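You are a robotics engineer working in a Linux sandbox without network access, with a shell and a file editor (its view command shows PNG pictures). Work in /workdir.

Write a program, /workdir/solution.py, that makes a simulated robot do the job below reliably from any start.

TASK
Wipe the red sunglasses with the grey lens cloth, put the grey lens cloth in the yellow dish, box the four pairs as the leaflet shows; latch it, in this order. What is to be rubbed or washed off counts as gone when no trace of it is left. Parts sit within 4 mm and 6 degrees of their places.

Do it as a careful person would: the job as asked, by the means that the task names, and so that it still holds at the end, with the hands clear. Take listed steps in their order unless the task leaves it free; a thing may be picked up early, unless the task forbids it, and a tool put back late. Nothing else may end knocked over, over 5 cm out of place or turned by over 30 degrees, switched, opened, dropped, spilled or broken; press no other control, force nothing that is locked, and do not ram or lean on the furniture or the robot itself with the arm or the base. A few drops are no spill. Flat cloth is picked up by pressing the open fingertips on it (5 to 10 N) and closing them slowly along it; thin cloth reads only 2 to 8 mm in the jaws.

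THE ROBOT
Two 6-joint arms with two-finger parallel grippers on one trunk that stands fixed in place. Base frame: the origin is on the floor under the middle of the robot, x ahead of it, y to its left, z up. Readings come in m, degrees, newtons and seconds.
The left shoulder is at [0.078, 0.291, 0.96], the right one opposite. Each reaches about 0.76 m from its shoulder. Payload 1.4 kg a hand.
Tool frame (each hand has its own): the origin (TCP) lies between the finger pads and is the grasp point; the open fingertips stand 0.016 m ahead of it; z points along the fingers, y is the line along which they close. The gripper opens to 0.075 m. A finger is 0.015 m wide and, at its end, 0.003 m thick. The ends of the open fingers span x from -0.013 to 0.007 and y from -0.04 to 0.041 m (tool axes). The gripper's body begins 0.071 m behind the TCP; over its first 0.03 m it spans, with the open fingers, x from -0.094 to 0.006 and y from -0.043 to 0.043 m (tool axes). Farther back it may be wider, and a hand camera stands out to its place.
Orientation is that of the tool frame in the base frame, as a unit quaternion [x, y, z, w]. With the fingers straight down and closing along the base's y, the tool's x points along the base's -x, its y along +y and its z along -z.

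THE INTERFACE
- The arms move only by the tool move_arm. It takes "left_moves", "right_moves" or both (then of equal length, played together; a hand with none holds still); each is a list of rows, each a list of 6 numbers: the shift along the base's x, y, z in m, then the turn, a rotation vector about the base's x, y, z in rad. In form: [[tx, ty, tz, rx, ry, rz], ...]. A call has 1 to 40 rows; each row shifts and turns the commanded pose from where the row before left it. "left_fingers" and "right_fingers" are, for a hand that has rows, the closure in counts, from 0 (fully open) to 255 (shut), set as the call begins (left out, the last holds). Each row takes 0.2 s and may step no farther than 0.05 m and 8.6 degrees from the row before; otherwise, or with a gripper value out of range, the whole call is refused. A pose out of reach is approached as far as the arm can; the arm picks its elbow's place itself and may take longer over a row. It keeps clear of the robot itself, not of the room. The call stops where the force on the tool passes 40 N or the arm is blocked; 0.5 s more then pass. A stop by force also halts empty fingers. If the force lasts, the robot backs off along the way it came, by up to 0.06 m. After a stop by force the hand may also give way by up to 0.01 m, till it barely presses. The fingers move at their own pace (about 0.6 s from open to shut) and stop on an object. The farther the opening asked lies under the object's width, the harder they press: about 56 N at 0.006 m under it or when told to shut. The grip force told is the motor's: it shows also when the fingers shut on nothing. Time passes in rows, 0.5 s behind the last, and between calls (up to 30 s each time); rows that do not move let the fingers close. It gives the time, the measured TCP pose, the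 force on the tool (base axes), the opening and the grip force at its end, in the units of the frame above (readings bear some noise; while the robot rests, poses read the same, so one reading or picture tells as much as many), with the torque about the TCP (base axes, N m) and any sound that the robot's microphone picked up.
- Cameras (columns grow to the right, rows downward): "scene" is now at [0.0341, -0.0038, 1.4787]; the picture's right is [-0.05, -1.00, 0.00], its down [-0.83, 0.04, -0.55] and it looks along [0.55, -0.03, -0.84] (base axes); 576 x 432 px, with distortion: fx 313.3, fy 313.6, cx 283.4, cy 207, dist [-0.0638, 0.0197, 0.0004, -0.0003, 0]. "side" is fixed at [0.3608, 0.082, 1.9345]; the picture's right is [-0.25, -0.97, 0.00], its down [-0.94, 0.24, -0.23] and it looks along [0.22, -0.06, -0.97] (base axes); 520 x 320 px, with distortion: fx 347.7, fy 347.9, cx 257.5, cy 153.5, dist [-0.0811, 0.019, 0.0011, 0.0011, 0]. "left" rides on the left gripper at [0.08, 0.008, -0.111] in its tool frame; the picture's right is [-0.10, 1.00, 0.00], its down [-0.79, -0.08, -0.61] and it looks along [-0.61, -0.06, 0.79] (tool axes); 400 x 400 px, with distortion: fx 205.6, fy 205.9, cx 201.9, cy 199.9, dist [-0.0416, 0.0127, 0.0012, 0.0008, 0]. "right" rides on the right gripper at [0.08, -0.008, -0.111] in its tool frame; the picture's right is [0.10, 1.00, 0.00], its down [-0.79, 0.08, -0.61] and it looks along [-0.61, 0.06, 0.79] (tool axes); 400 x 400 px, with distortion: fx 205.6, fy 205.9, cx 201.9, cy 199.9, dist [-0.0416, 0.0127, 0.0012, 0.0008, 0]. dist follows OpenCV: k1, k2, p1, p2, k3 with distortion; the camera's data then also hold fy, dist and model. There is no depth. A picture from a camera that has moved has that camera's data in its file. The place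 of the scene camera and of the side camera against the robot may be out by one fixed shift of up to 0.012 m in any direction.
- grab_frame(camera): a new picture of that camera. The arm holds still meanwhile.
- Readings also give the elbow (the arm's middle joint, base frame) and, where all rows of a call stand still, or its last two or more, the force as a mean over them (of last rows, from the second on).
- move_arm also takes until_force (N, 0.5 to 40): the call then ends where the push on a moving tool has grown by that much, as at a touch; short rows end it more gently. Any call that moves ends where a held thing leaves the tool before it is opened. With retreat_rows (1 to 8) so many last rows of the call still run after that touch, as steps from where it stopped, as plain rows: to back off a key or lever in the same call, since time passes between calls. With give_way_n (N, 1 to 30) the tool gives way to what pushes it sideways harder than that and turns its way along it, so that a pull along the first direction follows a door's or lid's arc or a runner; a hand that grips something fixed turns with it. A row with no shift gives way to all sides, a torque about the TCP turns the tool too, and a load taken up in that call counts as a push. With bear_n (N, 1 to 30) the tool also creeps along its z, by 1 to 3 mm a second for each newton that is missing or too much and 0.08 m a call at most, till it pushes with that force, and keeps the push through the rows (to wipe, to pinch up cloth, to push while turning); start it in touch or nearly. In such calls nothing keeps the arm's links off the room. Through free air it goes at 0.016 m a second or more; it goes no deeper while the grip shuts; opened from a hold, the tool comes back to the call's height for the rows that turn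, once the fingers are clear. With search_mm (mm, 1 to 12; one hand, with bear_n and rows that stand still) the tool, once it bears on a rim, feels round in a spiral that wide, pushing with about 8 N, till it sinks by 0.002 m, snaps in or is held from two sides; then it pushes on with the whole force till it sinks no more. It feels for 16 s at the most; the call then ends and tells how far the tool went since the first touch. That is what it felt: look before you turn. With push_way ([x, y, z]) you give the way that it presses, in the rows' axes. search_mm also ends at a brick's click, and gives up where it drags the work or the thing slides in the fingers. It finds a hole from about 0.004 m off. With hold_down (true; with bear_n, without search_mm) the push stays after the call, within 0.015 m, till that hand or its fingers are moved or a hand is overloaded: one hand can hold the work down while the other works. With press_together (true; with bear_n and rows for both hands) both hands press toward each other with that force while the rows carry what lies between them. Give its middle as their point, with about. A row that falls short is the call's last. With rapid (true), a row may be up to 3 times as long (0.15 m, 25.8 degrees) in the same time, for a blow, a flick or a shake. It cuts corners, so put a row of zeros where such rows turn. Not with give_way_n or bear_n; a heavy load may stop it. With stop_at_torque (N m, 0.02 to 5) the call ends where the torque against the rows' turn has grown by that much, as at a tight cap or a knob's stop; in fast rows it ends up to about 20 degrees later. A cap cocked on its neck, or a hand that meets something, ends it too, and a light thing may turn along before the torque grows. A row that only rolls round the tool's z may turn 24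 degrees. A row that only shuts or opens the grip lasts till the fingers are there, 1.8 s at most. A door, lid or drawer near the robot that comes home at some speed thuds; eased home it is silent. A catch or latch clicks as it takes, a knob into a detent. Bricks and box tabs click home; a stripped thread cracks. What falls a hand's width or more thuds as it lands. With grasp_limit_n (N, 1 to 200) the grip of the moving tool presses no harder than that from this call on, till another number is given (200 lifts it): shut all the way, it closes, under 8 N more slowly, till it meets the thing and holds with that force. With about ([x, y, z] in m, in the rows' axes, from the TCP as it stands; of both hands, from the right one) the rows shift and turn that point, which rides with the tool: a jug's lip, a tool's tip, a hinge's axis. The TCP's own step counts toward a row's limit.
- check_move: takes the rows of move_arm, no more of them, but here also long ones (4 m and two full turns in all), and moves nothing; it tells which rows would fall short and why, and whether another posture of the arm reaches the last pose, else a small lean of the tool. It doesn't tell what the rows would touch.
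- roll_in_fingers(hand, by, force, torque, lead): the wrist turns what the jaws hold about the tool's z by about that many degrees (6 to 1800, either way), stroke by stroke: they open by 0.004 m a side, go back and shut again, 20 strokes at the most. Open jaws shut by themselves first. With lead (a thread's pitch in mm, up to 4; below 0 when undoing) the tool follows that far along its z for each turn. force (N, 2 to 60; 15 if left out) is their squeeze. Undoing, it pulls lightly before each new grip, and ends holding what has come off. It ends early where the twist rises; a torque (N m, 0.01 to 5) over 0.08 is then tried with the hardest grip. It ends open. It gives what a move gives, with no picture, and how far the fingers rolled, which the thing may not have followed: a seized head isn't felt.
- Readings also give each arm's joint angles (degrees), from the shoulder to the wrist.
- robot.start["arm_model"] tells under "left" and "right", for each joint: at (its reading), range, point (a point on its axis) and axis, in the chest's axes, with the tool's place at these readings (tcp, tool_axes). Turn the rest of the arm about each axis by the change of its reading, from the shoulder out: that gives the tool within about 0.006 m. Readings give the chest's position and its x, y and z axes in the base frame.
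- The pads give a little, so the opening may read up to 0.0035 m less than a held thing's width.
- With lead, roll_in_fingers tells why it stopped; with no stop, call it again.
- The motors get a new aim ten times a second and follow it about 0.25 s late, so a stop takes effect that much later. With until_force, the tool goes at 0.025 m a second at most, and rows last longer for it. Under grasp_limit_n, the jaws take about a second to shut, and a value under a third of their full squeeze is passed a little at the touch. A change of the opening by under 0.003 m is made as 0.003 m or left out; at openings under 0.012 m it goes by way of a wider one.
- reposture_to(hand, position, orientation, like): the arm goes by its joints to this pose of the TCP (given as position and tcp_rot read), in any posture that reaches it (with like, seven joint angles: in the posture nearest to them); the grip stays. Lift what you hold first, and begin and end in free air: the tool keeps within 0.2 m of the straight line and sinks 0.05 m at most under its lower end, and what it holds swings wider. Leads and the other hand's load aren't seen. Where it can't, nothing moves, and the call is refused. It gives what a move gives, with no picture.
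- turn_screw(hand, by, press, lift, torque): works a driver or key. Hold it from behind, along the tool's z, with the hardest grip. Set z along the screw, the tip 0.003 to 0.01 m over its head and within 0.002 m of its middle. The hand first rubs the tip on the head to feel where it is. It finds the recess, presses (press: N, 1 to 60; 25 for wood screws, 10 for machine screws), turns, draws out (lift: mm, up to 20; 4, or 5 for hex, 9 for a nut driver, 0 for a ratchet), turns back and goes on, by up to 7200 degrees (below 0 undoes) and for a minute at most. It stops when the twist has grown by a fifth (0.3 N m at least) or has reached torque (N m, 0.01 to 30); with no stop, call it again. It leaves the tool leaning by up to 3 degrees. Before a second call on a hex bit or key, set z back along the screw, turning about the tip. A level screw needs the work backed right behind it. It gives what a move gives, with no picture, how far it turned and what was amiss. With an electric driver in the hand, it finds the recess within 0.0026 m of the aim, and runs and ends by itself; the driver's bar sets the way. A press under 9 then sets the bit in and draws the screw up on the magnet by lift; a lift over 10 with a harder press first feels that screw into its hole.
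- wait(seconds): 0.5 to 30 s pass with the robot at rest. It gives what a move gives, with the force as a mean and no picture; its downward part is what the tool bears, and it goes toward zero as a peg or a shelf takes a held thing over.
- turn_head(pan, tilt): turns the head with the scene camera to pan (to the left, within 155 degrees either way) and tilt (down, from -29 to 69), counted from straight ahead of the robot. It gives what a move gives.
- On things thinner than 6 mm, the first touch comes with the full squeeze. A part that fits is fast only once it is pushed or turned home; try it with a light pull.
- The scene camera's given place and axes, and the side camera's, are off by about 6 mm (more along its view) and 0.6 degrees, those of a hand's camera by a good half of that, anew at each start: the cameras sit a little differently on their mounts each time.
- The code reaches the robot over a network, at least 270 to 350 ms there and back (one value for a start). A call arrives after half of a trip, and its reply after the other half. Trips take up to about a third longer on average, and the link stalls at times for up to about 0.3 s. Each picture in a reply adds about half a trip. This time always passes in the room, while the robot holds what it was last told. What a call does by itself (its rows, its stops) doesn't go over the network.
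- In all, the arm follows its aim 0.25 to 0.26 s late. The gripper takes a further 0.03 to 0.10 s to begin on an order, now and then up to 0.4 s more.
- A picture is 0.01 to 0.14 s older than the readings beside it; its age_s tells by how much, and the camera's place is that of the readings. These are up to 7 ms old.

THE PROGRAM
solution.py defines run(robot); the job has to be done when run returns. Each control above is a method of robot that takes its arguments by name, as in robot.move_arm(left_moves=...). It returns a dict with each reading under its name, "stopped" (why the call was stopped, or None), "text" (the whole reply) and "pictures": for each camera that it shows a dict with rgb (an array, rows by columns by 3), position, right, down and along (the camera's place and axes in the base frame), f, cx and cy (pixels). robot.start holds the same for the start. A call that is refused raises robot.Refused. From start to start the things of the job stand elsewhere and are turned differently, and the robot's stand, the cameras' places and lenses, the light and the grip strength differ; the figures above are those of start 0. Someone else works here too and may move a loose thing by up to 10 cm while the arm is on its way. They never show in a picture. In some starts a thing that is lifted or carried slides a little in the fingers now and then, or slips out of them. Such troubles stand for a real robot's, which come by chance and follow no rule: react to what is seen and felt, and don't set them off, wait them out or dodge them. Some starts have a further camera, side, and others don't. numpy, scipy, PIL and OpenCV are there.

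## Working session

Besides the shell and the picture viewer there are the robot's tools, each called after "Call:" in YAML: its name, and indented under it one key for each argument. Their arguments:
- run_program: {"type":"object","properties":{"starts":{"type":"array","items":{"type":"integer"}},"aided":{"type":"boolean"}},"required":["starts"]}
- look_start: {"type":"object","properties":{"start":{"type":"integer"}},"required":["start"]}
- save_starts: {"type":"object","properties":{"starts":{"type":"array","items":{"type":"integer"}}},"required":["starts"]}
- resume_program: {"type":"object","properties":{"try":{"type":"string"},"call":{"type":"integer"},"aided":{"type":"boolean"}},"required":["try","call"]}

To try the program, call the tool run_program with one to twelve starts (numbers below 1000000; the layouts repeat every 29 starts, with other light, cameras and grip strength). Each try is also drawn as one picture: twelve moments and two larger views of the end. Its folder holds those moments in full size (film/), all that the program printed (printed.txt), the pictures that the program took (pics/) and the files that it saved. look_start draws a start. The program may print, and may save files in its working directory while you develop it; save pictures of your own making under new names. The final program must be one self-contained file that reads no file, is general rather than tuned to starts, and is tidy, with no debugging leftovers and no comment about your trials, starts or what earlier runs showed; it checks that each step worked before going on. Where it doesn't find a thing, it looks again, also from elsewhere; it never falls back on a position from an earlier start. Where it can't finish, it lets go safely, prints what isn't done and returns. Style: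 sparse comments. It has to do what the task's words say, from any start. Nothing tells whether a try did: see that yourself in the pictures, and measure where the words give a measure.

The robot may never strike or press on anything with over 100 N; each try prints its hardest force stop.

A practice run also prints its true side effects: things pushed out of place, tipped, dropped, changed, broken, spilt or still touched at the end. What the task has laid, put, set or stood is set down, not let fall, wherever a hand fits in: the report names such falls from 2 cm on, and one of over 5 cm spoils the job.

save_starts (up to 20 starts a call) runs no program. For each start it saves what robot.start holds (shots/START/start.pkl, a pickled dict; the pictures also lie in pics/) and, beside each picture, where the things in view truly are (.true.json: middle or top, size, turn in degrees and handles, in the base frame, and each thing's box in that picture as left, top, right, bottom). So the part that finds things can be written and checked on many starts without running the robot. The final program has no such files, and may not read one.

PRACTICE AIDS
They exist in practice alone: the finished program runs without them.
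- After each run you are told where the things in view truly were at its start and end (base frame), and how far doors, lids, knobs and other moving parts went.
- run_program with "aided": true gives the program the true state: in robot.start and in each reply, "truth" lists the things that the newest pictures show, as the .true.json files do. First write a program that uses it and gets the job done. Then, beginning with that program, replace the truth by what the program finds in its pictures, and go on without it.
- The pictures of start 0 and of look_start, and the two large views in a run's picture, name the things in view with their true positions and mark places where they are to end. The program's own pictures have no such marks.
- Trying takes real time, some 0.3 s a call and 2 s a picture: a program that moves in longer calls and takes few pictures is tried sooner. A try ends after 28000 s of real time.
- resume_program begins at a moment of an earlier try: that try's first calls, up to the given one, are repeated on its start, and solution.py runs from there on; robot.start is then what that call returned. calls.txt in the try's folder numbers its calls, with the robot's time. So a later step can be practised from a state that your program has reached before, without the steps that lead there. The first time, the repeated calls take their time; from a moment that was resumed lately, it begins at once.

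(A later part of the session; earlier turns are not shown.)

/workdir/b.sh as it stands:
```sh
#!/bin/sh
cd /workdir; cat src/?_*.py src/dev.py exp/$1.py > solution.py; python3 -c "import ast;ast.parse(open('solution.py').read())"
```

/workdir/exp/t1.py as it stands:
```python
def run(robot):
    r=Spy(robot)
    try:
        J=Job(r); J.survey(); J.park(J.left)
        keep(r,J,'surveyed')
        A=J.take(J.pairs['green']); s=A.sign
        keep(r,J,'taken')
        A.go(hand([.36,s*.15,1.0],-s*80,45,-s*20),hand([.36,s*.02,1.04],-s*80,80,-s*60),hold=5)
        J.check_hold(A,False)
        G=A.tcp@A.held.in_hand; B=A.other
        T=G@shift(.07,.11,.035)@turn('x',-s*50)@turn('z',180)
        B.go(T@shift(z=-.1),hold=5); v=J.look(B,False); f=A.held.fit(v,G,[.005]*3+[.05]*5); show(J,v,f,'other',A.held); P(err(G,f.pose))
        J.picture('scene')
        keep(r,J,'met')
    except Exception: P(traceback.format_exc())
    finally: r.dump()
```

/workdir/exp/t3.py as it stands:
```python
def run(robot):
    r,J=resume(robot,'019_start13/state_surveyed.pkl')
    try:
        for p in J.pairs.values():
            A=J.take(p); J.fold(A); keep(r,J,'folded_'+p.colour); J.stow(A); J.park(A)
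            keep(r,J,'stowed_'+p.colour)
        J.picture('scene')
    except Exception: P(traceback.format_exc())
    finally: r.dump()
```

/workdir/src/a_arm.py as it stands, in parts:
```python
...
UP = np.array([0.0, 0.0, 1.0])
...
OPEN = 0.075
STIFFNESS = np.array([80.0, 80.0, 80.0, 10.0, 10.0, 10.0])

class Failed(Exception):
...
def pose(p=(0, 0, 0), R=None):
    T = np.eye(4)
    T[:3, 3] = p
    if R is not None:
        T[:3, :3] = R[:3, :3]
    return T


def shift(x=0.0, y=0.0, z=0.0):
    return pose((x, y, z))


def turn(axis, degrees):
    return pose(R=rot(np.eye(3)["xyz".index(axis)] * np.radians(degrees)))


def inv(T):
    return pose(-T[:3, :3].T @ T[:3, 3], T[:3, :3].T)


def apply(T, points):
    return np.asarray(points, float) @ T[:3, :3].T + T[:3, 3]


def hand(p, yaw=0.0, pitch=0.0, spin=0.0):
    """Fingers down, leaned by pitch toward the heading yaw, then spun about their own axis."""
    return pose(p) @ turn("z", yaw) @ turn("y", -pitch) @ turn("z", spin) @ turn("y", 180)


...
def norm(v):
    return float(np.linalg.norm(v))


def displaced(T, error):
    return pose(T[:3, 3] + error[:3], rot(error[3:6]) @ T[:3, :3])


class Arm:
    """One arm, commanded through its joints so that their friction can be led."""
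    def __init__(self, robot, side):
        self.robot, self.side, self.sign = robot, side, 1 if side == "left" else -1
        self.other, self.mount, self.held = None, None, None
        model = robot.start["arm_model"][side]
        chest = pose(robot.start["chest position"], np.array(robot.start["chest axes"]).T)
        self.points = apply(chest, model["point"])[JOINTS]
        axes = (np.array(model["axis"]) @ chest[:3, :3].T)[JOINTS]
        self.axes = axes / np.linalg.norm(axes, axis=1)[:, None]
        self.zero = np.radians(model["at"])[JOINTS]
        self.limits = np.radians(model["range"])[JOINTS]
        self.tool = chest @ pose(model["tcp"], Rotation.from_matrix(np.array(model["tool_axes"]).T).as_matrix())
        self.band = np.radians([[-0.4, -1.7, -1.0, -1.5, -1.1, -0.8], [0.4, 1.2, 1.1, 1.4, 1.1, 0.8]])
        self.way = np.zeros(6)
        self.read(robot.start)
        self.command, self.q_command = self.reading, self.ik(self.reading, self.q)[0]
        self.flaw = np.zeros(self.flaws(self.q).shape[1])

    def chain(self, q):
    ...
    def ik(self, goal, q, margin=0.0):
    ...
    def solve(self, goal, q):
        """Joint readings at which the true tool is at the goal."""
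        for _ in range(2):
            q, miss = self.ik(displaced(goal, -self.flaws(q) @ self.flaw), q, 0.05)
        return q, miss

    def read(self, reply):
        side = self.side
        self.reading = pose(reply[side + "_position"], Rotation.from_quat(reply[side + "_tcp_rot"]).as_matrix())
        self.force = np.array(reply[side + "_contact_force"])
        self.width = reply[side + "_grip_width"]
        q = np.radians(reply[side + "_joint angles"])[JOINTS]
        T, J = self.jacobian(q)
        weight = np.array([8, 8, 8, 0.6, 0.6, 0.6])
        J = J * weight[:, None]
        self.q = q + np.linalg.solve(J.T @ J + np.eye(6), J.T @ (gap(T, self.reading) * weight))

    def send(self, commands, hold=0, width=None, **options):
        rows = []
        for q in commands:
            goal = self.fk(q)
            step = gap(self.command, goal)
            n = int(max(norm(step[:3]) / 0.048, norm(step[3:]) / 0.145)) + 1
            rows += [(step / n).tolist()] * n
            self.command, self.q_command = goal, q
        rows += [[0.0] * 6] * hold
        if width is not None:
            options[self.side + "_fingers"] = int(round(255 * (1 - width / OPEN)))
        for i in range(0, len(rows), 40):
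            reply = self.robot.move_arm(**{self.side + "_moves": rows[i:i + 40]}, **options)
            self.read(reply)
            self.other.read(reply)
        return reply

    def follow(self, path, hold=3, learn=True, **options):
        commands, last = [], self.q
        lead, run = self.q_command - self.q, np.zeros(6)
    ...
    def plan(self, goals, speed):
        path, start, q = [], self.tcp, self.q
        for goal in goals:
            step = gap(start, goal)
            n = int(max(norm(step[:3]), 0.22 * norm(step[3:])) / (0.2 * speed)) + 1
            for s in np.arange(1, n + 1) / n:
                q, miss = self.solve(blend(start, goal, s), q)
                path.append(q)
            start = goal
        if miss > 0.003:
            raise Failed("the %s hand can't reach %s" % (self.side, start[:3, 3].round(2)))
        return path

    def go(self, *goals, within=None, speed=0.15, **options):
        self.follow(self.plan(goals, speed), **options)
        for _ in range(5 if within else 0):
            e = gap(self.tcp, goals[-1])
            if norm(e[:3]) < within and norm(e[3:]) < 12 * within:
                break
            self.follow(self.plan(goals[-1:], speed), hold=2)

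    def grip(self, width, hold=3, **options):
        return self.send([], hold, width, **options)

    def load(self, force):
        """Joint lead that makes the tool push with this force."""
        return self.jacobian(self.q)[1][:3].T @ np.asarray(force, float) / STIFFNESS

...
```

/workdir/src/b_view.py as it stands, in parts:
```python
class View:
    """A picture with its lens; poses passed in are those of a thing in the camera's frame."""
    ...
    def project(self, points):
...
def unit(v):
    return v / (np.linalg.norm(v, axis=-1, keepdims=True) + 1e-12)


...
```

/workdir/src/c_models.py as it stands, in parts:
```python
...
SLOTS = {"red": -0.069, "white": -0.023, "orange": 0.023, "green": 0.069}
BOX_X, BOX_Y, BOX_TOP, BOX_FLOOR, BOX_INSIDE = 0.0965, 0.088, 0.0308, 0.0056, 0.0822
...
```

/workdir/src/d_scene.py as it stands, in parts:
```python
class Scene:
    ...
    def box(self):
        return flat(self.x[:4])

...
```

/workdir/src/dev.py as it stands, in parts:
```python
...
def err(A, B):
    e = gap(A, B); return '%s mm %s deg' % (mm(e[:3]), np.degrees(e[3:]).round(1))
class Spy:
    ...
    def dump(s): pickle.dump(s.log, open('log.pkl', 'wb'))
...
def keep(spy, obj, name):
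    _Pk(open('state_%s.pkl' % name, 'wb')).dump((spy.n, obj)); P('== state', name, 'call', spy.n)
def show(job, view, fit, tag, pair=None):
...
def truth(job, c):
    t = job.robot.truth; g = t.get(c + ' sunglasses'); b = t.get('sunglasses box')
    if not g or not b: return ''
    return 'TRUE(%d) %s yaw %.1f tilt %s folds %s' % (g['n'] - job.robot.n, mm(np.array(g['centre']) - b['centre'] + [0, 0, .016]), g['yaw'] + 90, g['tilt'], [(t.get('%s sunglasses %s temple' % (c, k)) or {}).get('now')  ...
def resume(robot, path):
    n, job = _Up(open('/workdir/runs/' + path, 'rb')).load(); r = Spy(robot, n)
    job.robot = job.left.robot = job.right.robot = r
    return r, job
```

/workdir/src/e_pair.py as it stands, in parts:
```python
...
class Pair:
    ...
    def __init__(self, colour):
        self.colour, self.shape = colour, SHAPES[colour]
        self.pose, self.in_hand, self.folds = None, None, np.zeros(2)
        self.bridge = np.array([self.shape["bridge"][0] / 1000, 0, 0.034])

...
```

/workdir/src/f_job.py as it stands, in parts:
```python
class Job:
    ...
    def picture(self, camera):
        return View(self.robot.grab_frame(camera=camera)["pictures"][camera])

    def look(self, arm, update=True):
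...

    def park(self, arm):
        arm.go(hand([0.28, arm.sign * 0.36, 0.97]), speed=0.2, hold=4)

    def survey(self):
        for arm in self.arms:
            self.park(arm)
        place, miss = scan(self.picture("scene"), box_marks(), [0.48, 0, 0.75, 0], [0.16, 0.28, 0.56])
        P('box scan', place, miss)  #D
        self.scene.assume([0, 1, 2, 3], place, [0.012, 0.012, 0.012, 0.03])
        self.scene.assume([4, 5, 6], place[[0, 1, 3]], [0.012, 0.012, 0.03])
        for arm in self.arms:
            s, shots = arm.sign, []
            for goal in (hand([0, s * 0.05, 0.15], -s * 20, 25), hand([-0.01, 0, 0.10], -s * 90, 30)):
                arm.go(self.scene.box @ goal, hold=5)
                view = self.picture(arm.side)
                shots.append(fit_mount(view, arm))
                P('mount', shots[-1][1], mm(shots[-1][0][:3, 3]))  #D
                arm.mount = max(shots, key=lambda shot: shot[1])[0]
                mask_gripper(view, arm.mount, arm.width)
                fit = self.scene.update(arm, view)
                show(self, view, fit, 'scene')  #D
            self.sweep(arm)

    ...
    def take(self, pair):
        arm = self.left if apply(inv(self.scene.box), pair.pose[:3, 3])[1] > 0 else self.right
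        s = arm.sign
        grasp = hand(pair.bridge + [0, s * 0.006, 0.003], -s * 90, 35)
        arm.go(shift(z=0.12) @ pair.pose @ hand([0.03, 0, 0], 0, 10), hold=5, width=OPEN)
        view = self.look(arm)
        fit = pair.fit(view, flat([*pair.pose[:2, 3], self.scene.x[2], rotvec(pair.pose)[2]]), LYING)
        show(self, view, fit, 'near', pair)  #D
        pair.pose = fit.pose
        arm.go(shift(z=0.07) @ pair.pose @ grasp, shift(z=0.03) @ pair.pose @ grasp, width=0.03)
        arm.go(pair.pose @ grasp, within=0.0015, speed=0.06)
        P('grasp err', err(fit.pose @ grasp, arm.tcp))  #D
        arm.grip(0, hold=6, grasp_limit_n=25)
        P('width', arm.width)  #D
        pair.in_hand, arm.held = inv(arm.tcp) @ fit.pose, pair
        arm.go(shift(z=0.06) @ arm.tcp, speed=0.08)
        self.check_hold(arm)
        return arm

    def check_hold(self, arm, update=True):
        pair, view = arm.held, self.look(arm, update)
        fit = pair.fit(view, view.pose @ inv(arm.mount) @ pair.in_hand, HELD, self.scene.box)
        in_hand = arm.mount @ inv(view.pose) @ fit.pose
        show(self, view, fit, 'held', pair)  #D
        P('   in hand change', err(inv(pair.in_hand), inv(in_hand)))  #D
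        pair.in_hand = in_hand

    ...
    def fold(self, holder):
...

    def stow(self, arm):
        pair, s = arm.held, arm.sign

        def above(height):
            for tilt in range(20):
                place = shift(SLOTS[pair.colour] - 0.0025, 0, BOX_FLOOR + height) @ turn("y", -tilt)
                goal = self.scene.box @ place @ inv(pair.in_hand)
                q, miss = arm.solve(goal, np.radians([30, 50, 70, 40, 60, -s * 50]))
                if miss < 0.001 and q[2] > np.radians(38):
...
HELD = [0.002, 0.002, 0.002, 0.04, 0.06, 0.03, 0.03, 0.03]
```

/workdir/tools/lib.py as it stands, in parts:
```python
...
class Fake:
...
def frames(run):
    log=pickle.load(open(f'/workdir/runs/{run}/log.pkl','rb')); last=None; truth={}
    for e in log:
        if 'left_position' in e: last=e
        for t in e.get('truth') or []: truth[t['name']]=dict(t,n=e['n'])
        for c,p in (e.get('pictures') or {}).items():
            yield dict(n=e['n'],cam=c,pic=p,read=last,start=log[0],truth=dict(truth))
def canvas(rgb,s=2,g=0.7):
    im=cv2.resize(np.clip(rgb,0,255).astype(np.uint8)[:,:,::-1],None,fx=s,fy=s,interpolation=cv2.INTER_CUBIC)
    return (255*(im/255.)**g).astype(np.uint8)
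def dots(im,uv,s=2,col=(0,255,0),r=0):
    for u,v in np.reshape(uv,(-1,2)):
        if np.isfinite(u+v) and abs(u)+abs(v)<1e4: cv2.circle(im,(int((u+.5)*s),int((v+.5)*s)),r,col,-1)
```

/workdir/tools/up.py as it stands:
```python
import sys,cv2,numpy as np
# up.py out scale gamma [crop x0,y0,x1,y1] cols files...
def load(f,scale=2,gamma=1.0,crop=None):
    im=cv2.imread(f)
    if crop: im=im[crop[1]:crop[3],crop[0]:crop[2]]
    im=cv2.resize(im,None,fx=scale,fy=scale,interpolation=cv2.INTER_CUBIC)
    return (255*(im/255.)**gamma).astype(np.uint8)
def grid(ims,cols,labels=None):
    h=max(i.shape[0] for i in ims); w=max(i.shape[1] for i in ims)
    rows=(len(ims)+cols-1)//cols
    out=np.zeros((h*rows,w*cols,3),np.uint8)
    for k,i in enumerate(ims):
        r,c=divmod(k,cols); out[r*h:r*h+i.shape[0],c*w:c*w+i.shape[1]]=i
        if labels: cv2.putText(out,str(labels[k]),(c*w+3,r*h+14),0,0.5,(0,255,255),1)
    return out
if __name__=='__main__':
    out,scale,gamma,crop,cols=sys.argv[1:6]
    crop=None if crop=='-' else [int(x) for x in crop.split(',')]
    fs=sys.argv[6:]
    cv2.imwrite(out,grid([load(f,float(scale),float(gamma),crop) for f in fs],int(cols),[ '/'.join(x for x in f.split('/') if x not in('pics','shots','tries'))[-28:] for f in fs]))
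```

View /workdir/runs/023_start13/film.png

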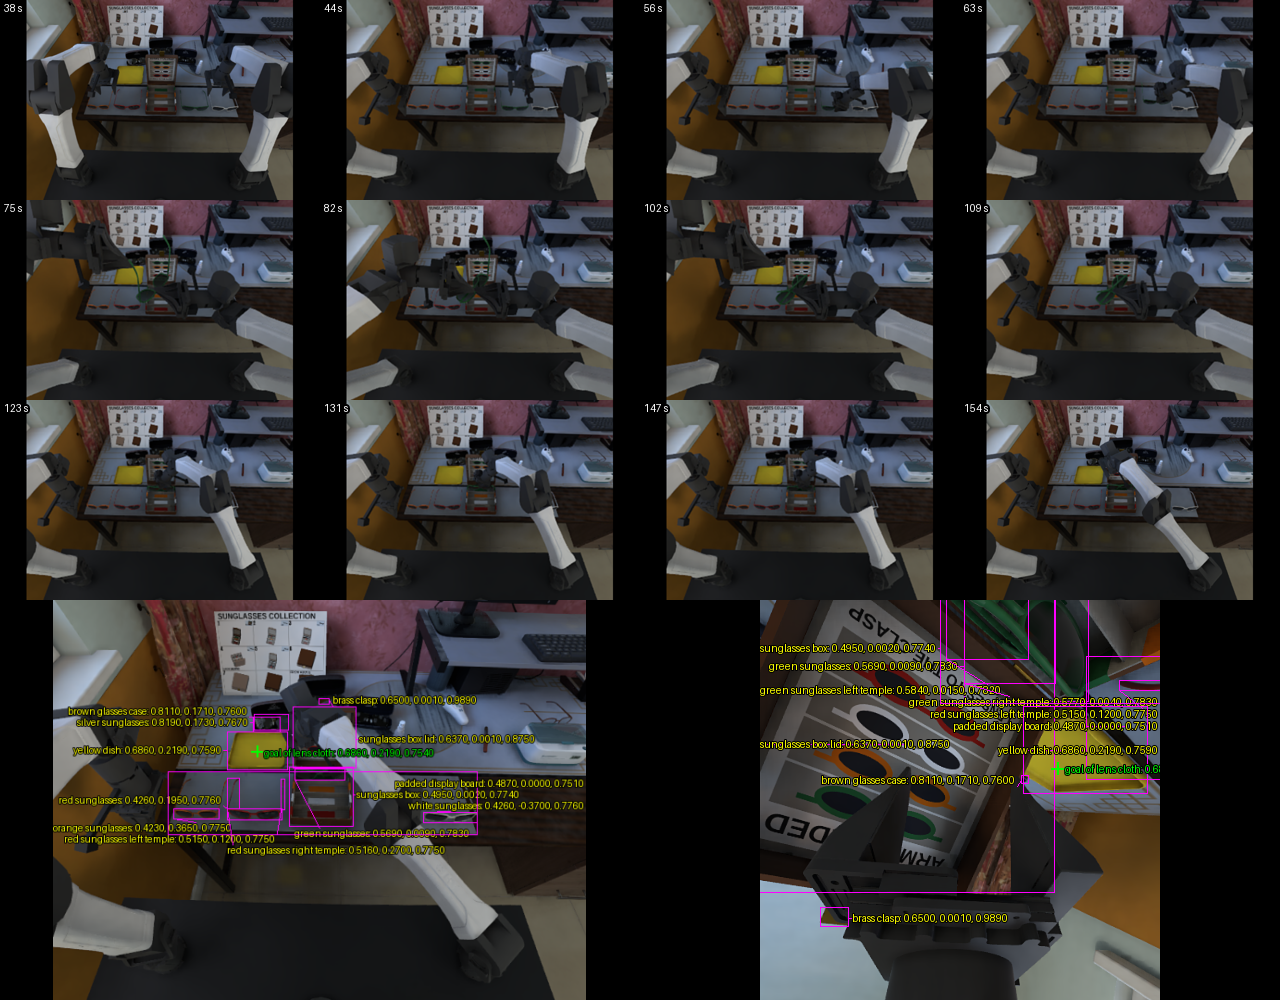

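View /workdir/v/a.png

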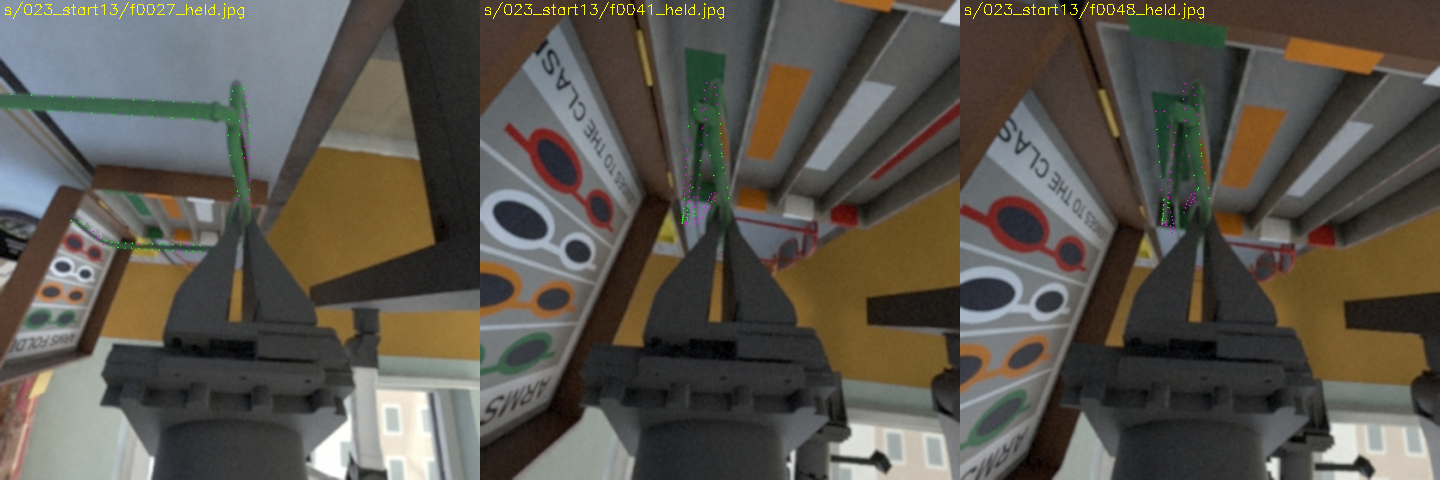

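```bash
cd /workdir && cat > /tmp/t.py <<'EOF'
import sys; sys.path.insert(0,'/workdir/tools')
from lib import *
def ring(c,a,r):
    u=unit(np.cross(a,[.3,.5,.8])); w=np.cross(a,u); t=np.linspace(0,6.28,40)[:,None]; return c+r*(np.cos(t)*u+np.sin(t)*w)
ims=[]
for run,n,side,crop in(('019_start13',30,'right',(280,110,480,270)),('019_start13',29,'right',(0,0,200,160)),('017_start13',85,'right',(100,60,400,300)),('017_start13',88,'right',(100,60,400,300))):
    f={f['n']:f for f in frames(run)}[n]; v=View(f['pic']); a=Arm(Fake(f['start']),side); a.read(f['read'])
    T,pts,ax=a.chain(a.q); W=apply(T,[-.0445,0,-.168]); print(np.degrees(a.q).round(),pts[4]-W,ax[4],apply(inv(T),pts[5]))
    s=600//(crop[2]-crop[0]); im=canvas(v.rgb,s,.5)
    for d,c in((.04,(0,255,0)),(.09,(0,0,255))): dots(im,v.project(apply(inv(v.pose),ring(W+d*ax[4],ax[4],.03))),s,c,1)
    dots(im,v.project(apply(inv(v.pose),np.r_[pts[3:],[W],[T[:3,3]]])),s,(255,255,0),3)
    ims.append(im[crop[1]*s:crop[3]*s,crop[0]*s:crop[2]*s])
cv2.imwrite('v/a.png',grid(ims,2))
EOF
python3 /tmp/t.py
```

```text
[ 29.  -8. 138. -23.  40. -74.] [0.0112 0.0073 0.0371] [-0.267  -0.1466 -0.9525] [-0.0441 -0.     -0.131 ]
[ 29.  -8. 138. -23.  40. -74.] [0.0112 0.0073 0.0371] [-0.267  -0.1466 -0.9525] [-0.0441 -0.     -0.131 ]
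[36. 42. 69. 68. 90. 36.] [ 0.0315  0.0234 -0.0014] [-0.8067 -0.5909 -0.0078] [-0.0441 -0.     -0.131 ]
[ 41.  44.  66.  69.  90. -17.] [ 0.0296  0.0256 -0.0011] [-0.755  -0.6556 -0.0163] [-0.0441 -0.     -0.131 ]
```

View /workdir/v/a.png

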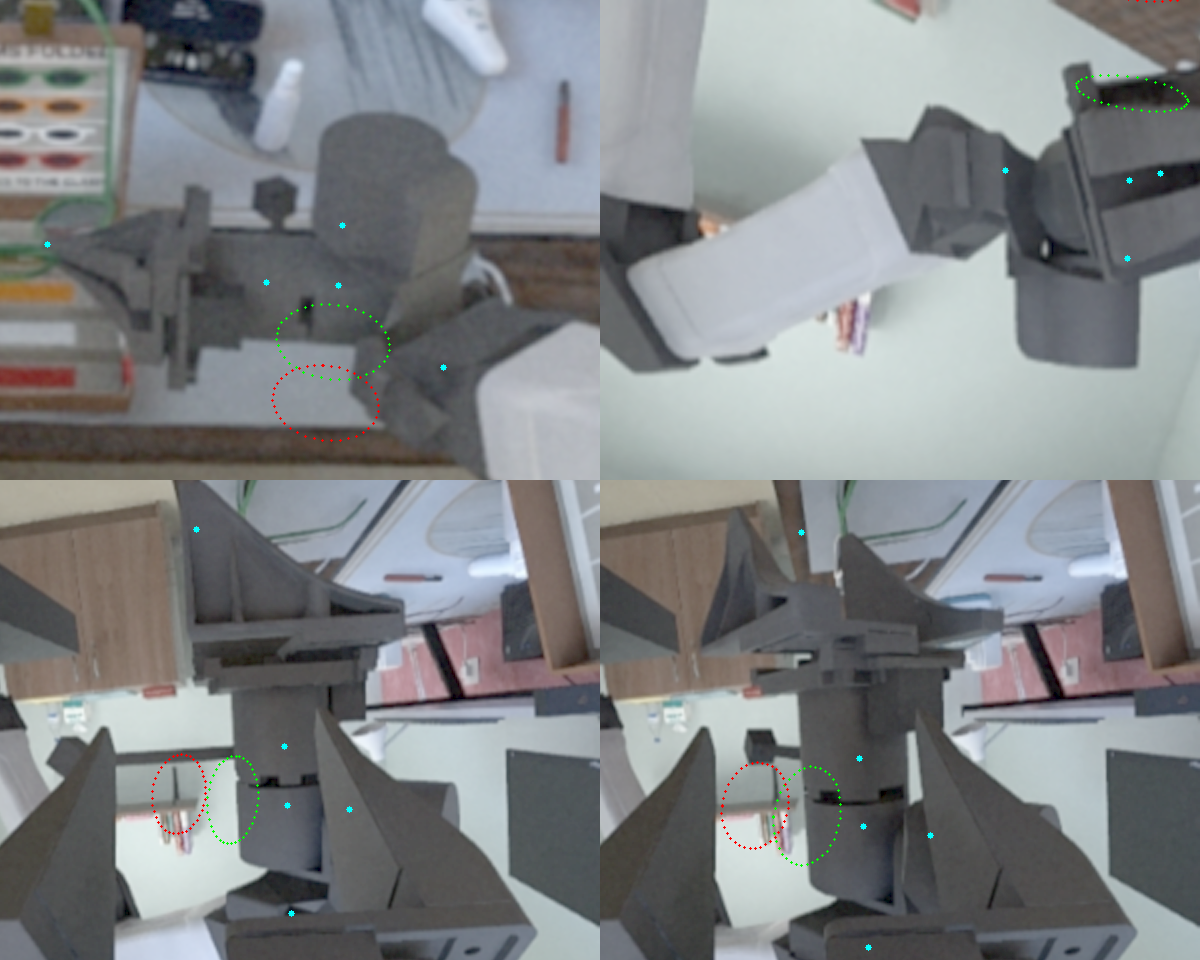

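```bash
cd /workdir && cat > /tmp/t.py <<'EOF'
import sys; sys.path.insert(0,'/workdir/tools')
from lib import *
st=pickle.load(open('shots/0/start.pkl','rb'))
def ring(c,a,r):
    u=unit(np.cross(a,[.3,.5,.8])); w=np.cross(a,u); t=np.linspace(0,6.28,24)[:,None]; return c+r*(np.cos(t)*u+np.sin(t)*w)
def clear(a,q,box):
    T,pts,ax=a.chain(q); W=apply(T,[-.0445,0,-.168]); u=unit(pts[4]-W)
    P=apply(inv(box@shift(.098,0,.032)@turn('y',10)),ring(W+.093*u,u,.032))
    d=np.maximum(np.array([0,-.088,0])-P,P-[.03,.088,.197]); return (np.linalg.norm(np.maximum(d,0),axis=1)+np.minimum(d.max(1),0)).min()
for side,s,bx,by,slot in(('right',-1,.487,0,.069),('right',-1,.487,-.05,.069),('right',-1,.437,.05,.069),('left',1,.487,-.05,.023)):
  a=Arm(Fake(st),side); box=shift(bx,by,.753); print(side,bx,by)
  for lean in(25,35):
    o=''
    for tilt in(0,6,12,16,20):
        G=box@shift(slot-.0025,0,.0056)@turn('y',4.5-tilt)
        T=G@hand([-.0085,s*.006,.037],-s*90,lean)
        q,m=a.ik(T,np.radians([30,50,70,40,60,s*50]),.05); o+=' | %d: J3 %.0f miss %.0f clear %.0f'%(tilt,np.degrees(q[2]),m*1000,1000*clear(a,q,box))
    print(lean,o)
EOF
python3 /tmp/t.py
```

```text
right 0.487 0
25  | 0: J3 5 miss 21 clear -15 | 6: J3 21 miss 0 clear -14 | 12: J3 51 miss 0 clear 5 | 16: J3 61 miss 0 clear 21 | 20: J3 70 miss 0 clear 36
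35  | 0: J3 5 miss 4 clear -13 | 6: J3 46 miss 0 clear -14 | 12: J3 63 miss 0 clear 4 | 16: J3 71 miss 0 clear 19 | 20: J3 78 miss 0 clear 34
right 0.487 -0.05
25  | 0: J3 5 miss 6 clear -15 | 6: J3 46 miss 0 clear -15 | 12: J3 63 miss 0 clear 3 | 16: J3 72 miss 0 clear 18 | 20: J3 79 miss 0 clear 33
35  | 0: J3 36 miss 0 clear -9 | 6: J3 57 miss 0 clear -15 | 12: J3 71 miss 0 clear 1 | 16: J3 79 miss 0 clear 16 | 20: J3 86 miss 0 clear 30
right 0.437 0.05
25  | 0: J3 9 miss 4 clear -13 | 6: J3 45 miss 0 clear -11 | 12: J3 61 miss 0 clear 10 | 16: J3 69 miss 0 clear 26 | 20: J3 76 miss 0 clear 41
35  | 0: J3 46 miss 0 clear -12 | 6: J3 61 miss 0 clear -12 | 12: J3 73 miss 0 clear 9 | 16: J3 79 miss 0 clear 25 | 20: J3 85 miss 0 clear 40
left 0.487 -0.05
25  | 0: J3 22 miss 7 clear 15 | 6: J3 43 miss 0 clear 32 | 12: J3 59 miss 0 clear 55 | 16: J3 67 miss 0 clear 71 | 20: J3 74 miss 0 clear 86
35  | 0: J3 43 miss 0 clear 8 | 6: J3 60 miss 0 clear 31 | 12: J3 72 miss 0 clear 55 | 16: J3 78 miss 0 clear 70 | 20: J3 84 miss 0 clear 85
```

```bash
cd /workdir && python3 - <<'EOF'
a=open('src/a_arm.py').read()
a=a.replace('''        self.tool = chest''','''        self.limits[2, 0] = np.radians(18)
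        self.tool = chest''')
a=a.replace('''            self.other.read(reply)
''','''            self.other.read(reply)
            if reply["stopped"]:
                self.command, self.q_command, self.way = self.reading, self.q, np.zeros(6)
                break
''')
a=a.replace('''            start = goal
        if miss > 0.003:
            raise Failed("the %s hand can't reach %s" % (self.side, start[:3, 3].round(2)))
''','''            start = goal
            if miss > 0.003:
                raise Failed("the %s hand can't reach %s" % (self.side, goal[:3, 3].round(2)))
''')
a=a.replace('''    def read(self, reply):''','''    def bulge(self, q):
        """Rim of the wrist motor's housing, in the tool frame."""
        T, points, _ = self.chain(q)
        out = unit(apply(inv(T), points[4]) - WRIST)
        angle = np.linspace(0, 2 * np.pi, 20)[:, None]
        return WRIST + 0.093 * out + 0.032 * (np.cos(angle) * UP + np.sin(angle) * np.cross(out, UP))

    def read(self, reply):''')
a=a.replace('STIFFNESS =','WRIST = np.array([-0.0445, 0.0, -0.168])\nSTIFFNESS =')
open('src/a_arm.py','w').write(a)
e=open('src/e_pair.py').read()
e=e.replace('np.array([self.shape["bridge"][0] / 1000, 0, 0.034])','np.array([self.shape["bridge"][0], 0, self.shape["bridge"][2]]) / 1000')
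open('src/e_pair.py','w').write(e)
f=open('src/f_job.py').read()
i=f.index('    def stow'); j=f.index('\n\nLYING')
f=f[:i]+'''    def least_tilt(self, arm, goal):
        """The least forward tilt of a pair in its slot with which the arm reaches and its wrist clears the lid."""
        lid = inv(self.scene.box @ pose(LID_PIVOT) @ turn("y", 10))
        for tilt in range(25):
            q, miss = arm.solve(goal(tilt), np.radians([30, 50, 70, 40, 60, arm.sign * 50]))
            if miss < 0.001 and q[2] > np.radians(45) and apply(lid @ goal(tilt), arm.bulge(q))[:, 0].max() < -0.011:
                return tilt
        raise Failed("a slot is out of reach")

    def stow(self, arm):
        pair, s = arm.held, arm.sign

        def above(height, tilt):
            foot = shift(SLOTS[pair.colour] - 0.0025 + FOOT, 0, BOX_FLOOR + height)
            return self.scene.box @ foot @ turn("y", -tilt) @ shift(-FOOT) @ inv(pair.in_hand)

        tilt = self.least_tilt(arm, lambda tilt: above(0, tilt))
        P('tilt', tilt)  #D
        arm.go(hand([0.32, s * 0.08, 1.02], -s * 90, 55, -s * 30), self.scene.box @ shift(-0.02, s * 0.17, 0.09) @ inv(pair.in_hand), hold=5)
        self.check_hold(arm, SLIPPED)
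        arm.go(above(0.07, tilt + 4), above(0.035, tilt + 2), hold=5)
        self.look(arm)
        arm.go(above(0.012, tilt), speed=0.05, within=0.002, hold=4)
        self.look(arm)
        arm.go(above(0.003, tilt), speed=0.03, within=0.0012)
        P('above', err(above(0.003, tilt), arm.tcp))  #D
        arm.go(above(-0.001, tilt), speed=0.02)
        self.picture(arm.side)  #D
        P('down', err(above(0, tilt), arm.tcp), truth(self, pair.colour))  #D
        arm.grip(arm.width + 0.009, hold=4)
        pair.pose, arm.held = above(0, 0) @ pair.in_hand, None
        if tilt > 6:
            arm.go(displaced(arm.tcp, [0.0006 * tilt, 0, 0.002, 0, -0.004 * tilt, 0]), speed=0.02)
        arm.go(displaced(arm.tcp, [0, 0, 0.05, 0, -0.05, 0]), speed=0.05, hold=0)
        arm.go(self.scene.box @ hand([-0.02, 0, 0.11], -s * 20, 10), width=OPEN, hold=5)
        view = self.look(arm)
        fit = pair.fit(view, pair.pose, [0.003, 0.003, 0.001, 0.01, 0.08, 0.04, 0.03, 0.03], self.scene.box)
        show(self, view, fit, 'stowed', pair)  #D
'''+f[j:]
f=f.replace('''    def check_hold(self, arm, update=True):
        pair, view = arm.held, self.look(arm, update)''','''    def check_hold(self, arm, spreads):
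        pair, view = arm.held, self.look(arm)''').replace("pair.in_hand, HELD, self.scene.box)","pair.in_hand, spreads, self.scene.box)").replace("        self.check_hold(arm)\n        return arm","        self.check_hold(arm, HELD)\n        return arm")
f=f.replace("-s * 90, 35)","-s * 90, 30)")
f+='''SLIPPED = [0.0005, 0.002, 0.002, 0.05, 0.006, 0.01, 0.03, 0.03]
LID_PIVOT = (0.098, 0, 0.032)
FOOT = -0.004
'''
open('src/f_job.py','w').write(f)
t=open('exp/t3.py').read()
t=t.replace("    r,J=resume(robot,'019_start13/state_surveyed.pkl')\n    try:\n","    r=Spy(robot)\n    try:\n        J=Job(r); J.survey(); J.park(J.left); keep(r,J,'surveyed')\n")
open('exp/t3.py','w').write(t)
EOF
./b.sh t3
```

```text
(no output)
```

Call:
run_program:
  starts: [13]
  aided: true

```text
start 13: the program ran to its end; ended at 138 s after 53 calls; force stops 0; side effects: none; picture: runs/024_start13/film.png
truly, at the start (base frame, m): red sunglasses middle [0.426, 0.195, 0.776], turned -90.0 degrees; dish top [0.686, 0.219, 0.754], turned -90.0 degrees; green sunglasses middle [0.426, -0.195, 0.776], turned -90.0 degrees; orange sunglasses middle [0.423, 0.365, 0.775], turned -90.0 degrees; white sunglasses middle [0.426, -0.37, 0.776], turned -90.0 degrees; red sunglasses right temple middle [0.515, 0.27, 0.775], turned to 0.0 degrees (shut 88.0, open 0.0); orange sunglasses left temple middle [0.51, 0.301, 0.776], turned to 0.0 degrees (shut 84.0, open 0.0); red sunglasses left temple middle [0.515, 0.12, 0.775], turned to 0.0 degrees (shut 84.0, open 0.0); sunglasses box middle [0.487, 0.0, 0.769], turned -90.0 degrees; padded display board middle [0.487, 0.0, 0.751], turned -90.0 degrees; green sunglasses right temple middle [0.515, -0.12, 0.776], turned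 to 0.0 degrees (shut 88.0, open 0.0); orange sunglasses right temple middle [0.51, 0.429, 0.776], turned to 0.0 degrees (shut 88.0, open 0.0); brass clasp middle [0.63, 0.0, 0.991], turned to 90.0 degrees (shut 0.0, open 90.0); sunglasses box lid middle [0.623, 0.0, 0.877], turned to 100.0 degrees (shut 0.0, open 100.0); green sunglasses left temple middle [0.515, -0.27, 0.776], turned to 0.0 degrees (shut 84.0, open 0.0); white sunglasses right temple middle [0.515, -0.295, 0.775], turned to 0.0 degrees (shut 88.0, open 0.0)
truly, at the end (base frame, m): red sunglasses middle [0.426, 0.195, 0.776], turned -90.0 degrees; dish top [0.686, 0.219, 0.754], turned -90.0 degrees; green sunglasses middle [0.554, 0.0, 0.782], turned -90.0 degrees; orange sunglasses middle [0.423, 0.365, 0.775], turned -90.0 degrees; white sunglasses middle [0.426, -0.37, 0.776], turned -90.0 degrees; green sunglasses right temple middle [0.562, -0.005, 0.782], turned to 88.5 degrees (shut 88.0, open 0.0); green sunglasses left temple middle [0.569, 0.006, 0.782], turned to 83.5 degrees (shut 84.0, open 0.0); sunglasses box lid middle [0.623, 0.0, 0.877], turned to 100.0 degrees (shut 0.0, open 100.0); sunglasses box middle [0.487, 0.0, 0.769], turned -90.0 degrees; padded display board middle [0.487, 0.0, 0.751], turned -90.0 degrees; red sunglasses left temple middle [0.515, 0.12, 0.775], turned to 0.0 degrees (shut 84.0, open 0.0); brass clasp middle [0.63, 0.0, 0.991], turned to 90.0 degrees (shut 0.0, open 90.0); yellow dish middle [0.686, 0.219, 0.759], turned -90.0 degrees; red sunglasses right temple middle [0.515, 0.27, 0.775], turned to 0.0 degrees (shut 88.0, open 0.0); white sunglasses right temple middle [0.515, -0.295, 0.775], turned to 0.0 degrees (shut 88.0, open 0.0); spray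 cap middle [0.725, -0.259, 0.848], turned -110.0 degrees
truly, parts that move: red sunglasses right temple turns from 88 (shut) to 0 (open) degrees: 0 at the start, 0 to 0 on the way, 0 at the end; orange sunglasses left temple turns from 84 (shut) to 0 (open) degrees: 0 at the start, 0 to 0 on the way, 0 at the end; red sunglasses left temple turns from 84 (shut) to 0 (open) degrees: 0 at the start, 0 to 0 on the way, 0 at the end; green sunglasses right temple turns from 88 (shut) to 0 (open) degrees: 0 at the start, 0 to 88.5 on the way, 88.5 at the end; orange sunglasses right temple turns from 88 (shut) to 0 (open) degrees: 0 at the start, 0 to 0 on the way, 0 at the end; brass clasp turns from 0 (shut) to 90 (open) degrees: 90 at the start, 90 to 90 on the way, 90 at the end; sunglasses box lid turns from 0 (shut) to 100 (open) degrees: 100 at the start, 100 to 100 on the way, 100 at the end; green sunglasses left temple turns from 84 (shut) to 0 (open) degrees: 0 at the start, 0 to 83.5 on the way, 83.5 at the end
```

```bash
cd /workdir && grep -v " scene \| spot \|^mount\|^     " runs/024_start13/out.txt | cut -c1-190
```

```text
box scan [ 0.49  -0.012  0.75   0.   ] 0.085186005
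== state surveyed call 16
18 near 150/0.91 green rel box [ -61.2 -194.8    0.1] [-0. -0.  0.] folds [-0. -0.] | TRUE(0) [ -61. -195.   23.] yaw 0.0 tilt 0 folds [0.0, 0.0]
grasp err [ 0.5 -0.4  1.3] mm [-0.1 -0.  -0.2] deg
width 0.0028
23 held 68/0.70 green rel box [ -62.2 -195.    56.2] [ 0.2 -3.9  0.6] folds [ 0. -0.] | TRUE(0) [ -63. -195.   79.] yaw 1.0 tilt 4 folds [0.0, 0.0]
   in hand change [2.  1.5 1.7] mm [-0.2  4.2 -0.2] deg
26 inspect 147/0.79 green rel box [-171.3   54.3  369.9] [ 50.8 -77.8  41.8] folds [-0. -0.] | TRUE(0) [-176.   37.  369.] yaw 61.0 tilt 90 folds [-0.0, 0.0]
pushed [-0.1  0.4  0.6] mm [-0.2 -0.1 -0.2] deg [-0.1 -0.1  1.6] [0.4 0.1 0.9]
30 inspect 136/0.76 green rel box [-171.6   56.6  366.4] [ 50.7 -77.6  41.3] folds [-1. 88.] | TRUE(0) [-176.   37.  365.] yaw 61.0 tilt 89 folds [-0.0, 88.5]
pushed [ 3.4 -0.4  4.1] mm [-0.3 -1.   0.2] deg [ 3.  -0.2  3.1] [-0.4  0.9  1.2]
34 inspect 128/0.70 green rel box [-175.7   59.1  367.2] [ 51.5 -77.5  42.4] folds [83. 88.] | TRUE(0) [-180.   38.  365.] yaw 62.0 tilt 89 folds [83.5, 88.5]
== state folded_green call 35
tilt 13
37 held 50/0.55 green rel box [ -20.4 -171.1   92.1] [-0.4 -0.1  0.2] folds [83. 88.] | TRUE(0) [ -21. -170.  114.] yaw 0.0 tilt 0 folds [83.5, 88.5]
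   in hand change [-0.3  0.7 -0.1] mm [ 0.3  0.  -0.1] deg
above [0.9 1.3 1. ] mm [ 0.1 -0.1  0. ] deg
down [ 0.1  1.1 -0.1] mm [ 0.1 -0.1  0. ] deg TRUE(0) [62.  0. 29.] yaw 0.0 tilt 13 folds [83.5, 88.5]
Traceback (most recent call last):
  File "solution.py", line 903, in run
    A=J.take(p); J.fold(A); keep(r,J,'folded_'+p.colour); J.stow(A); J.park(A)
  File "solution.py", line 827, in stow
    arm.go(self.scene.box @ hand([-0.02, 0, 0.11], -s * 20, 10), width=OPEN, hold=5)
    ~~~~~~^^^^^^^^^^^^^^^^^^^^^^^^^^^^^^^^^^^^^^^^^^^^^^^^^^^^^^^^^^^^^^^^^^^^^^^^^^
  File "solution.py", line 211, in go
    self.follow(self.plan(goals, speed), **options)
  File "solution.py", line 207, in plan
    raise Failed("the %s hand can't reach %s" % (self.side, goal[:3, 3].round(2)))
<run_path>.Failed: the right hand can't reach [ 0.47 -0.    0.87]
```

```bash
cd /workdir && python3 - <<'EOF'
f=open('src/f_job.py').read()
f=f.replace('''    def park(self''','''    def vantage(self, arm, target, distance, yaw=0.0, pitch=0):
        """The steepest pose in reach from which the hand's camera sees the target beside its fingers."""
        for lean in range(pitch, 70, 3):
            goal = hand(target, yaw, lean) @ pose(-np.array([0.08, 0, -0.111]) - distance * np.array([-0.28, 0, 0.96]))
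            q, miss = arm.solve(goal, READY)
            if miss < 0.001 and q[2] > np.radians(50) and q[3] < np.radians(78):
                return goal
        raise Failed("the %s hand can't look at %s" % (arm.side, np.round(target, 2)))

    def park(self''')
f=f.replace("self.scene.box @ hand([-0.02, 0, 0.11], -s * 20, 10)","self.vantage(arm, apply(pair.pose, pair.bridge), 0.19, -s * 15)")
f=f.replace("shift(z=0.12) @ pair.pose @ hand([0.03, 0, 0], 0, 10)","self.vantage(arm, apply(pair.pose, [0.03, 0, 0.03]), 0.2)")
f+="READY = np.radians([20, 40, 80, 40, 90, 0])\n"
open('src/f_job.py','w').write(f)
EOF
cat > exp/t2.py <<'EOF'
def run(robot):
    r,J=resume(robot,'024_start13/state_folded_green.pkl')
    try:
        J.stow(J.right); J.park(J.right)
        for p in list(J.pairs.values())[1:]:
            A=J.take(p); J.fold(A); keep(r,J,'folded_'+p.colour); J.stow(A); J.park(A)
            keep(r,J,'stowed_'+p.colour)
        J.picture('scene')
    except Exception: P(traceback.format_exc())
    finally: r.dump()
EOF
./b.sh t2
```

```text
(no output)
```

Call:
resume_program:
  try: "024_start13"
  call: 35
  aided: true

```text
start 13: the program ran to its end; ended at 436 s after 131 calls; force stops 0; side effects: none; picture: runs/025_start13/film.png
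truly, at the start (base frame, m): red sunglasses middle [0.426, 0.195, 0.776], turned -90.0 degrees; dish top [0.686, 0.219, 0.754], turned -90.0 degrees; green sunglasses middle [0.426, -0.195, 0.776], turned -90.0 degrees; orange sunglasses middle [0.423, 0.365, 0.775], turned -90.0 degrees; white sunglasses middle [0.426, -0.37, 0.776], turned -90.0 degrees; red sunglasses right temple middle [0.515, 0.27, 0.775], turned to 0.0 degrees (shut 88.0, open 0.0); orange sunglasses left temple middle [0.51, 0.301, 0.776], turned to 0.0 degrees (shut 84.0, open 0.0); red sunglasses left temple middle [0.515, 0.12, 0.775], turned to 0.0 degrees (shut 84.0, open 0.0); sunglasses box middle [0.487, 0.0, 0.769], turned -90.0 degrees; padded display board middle [0.487, 0.0, 0.751], turned -90.0 degrees; green sunglasses right temple middle [0.515, -0.12, 0.776], turned to 0.0 degrees (shut 88.0, open 0.0); orange sunglasses right temple middle [0.51, 0.429, 0.776], turned to 0.0 degrees (shut 88.0, open 0.0); brass clasp middle [0.63, 0.0, 0.991], turned to 90.0 degrees (shut 0.0, open 90.0); sunglasses box lid middle [0.623, 0.0, 0.877], turned to 100.0 degrees (shut 0.0, open 100.0); green sunglasses left temple middle [0.515, -0.27, 0.776], turned to 0.0 degrees (shut 84.0, open 0.0); white sunglasses right temple middle [0.515, -0.295, 0.775], turned to 0.0 degrees (shut 88.0, open 0.0)
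truly, at the end (base frame, m): red sunglasses middle [0.415, -0.001, 0.782], turned -90.0 degrees; dish top [0.686, 0.219, 0.754], turned -90.0 degrees; green sunglasses middle [0.554, 0.0, 0.782], turned -90.0 degrees; orange sunglasses middle [0.508, 0.001, 0.781], turned -89.0 degrees; white sunglasses middle [0.46, 0.002, 0.782], turned -90.0 degrees; red sunglasses right temple middle [0.422, -0.007, 0.781], turned to 88.5 degrees (shut 88.0, open 0.0); red sunglasses left temple middle [0.429, 0.004, 0.781], turned to 83.5 degrees (shut 84.0, open 0.0); white sunglasses right temple middle [0.468, -0.003, 0.781], turned to 88.5 degrees (shut 88.0, open 0.0)
truly, parts that move: red sunglasses right temple turns from 88 (shut) to 0 (open) degrees: 0 at the start, 0 to 88.5 on the way, 88.5 at the end; orange sunglasses left temple turns from 84 (shut) to 0 (open) degrees: 0 at the start, 0 to 83.5 on the way, 83.3 at the end; red sunglasses left temple turns from 84 (shut) to 0 (open) degrees: 0 at the start, 0 to 83.5 on the way, 83.5 at the end; green sunglasses right temple turns from 88 (shut) to 0 (open) degrees: 0 at the start, 0 to 88.5 on the way, 88.5 at the end; orange sunglasses right temple turns from 88 (shut) to 0 (open) degrees: 0 at the start, 0 to 88.5 on the way, 88.5 at the end; brass clasp turns from 0 (shut) to 90 (open) degrees: 90 at the start, 90 to 90 on the way, 90 at the end; sunglasses box lid turns from 0 (shut) to 100 (open) degrees: 100 at the start, 100 to 100 on the way, 100 at the end; green sunglasses left temple turns from 84 (shut) to 0 (open) degrees: 0 at the start, 0 to 83.5 on the way, 83.5 at the end
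```

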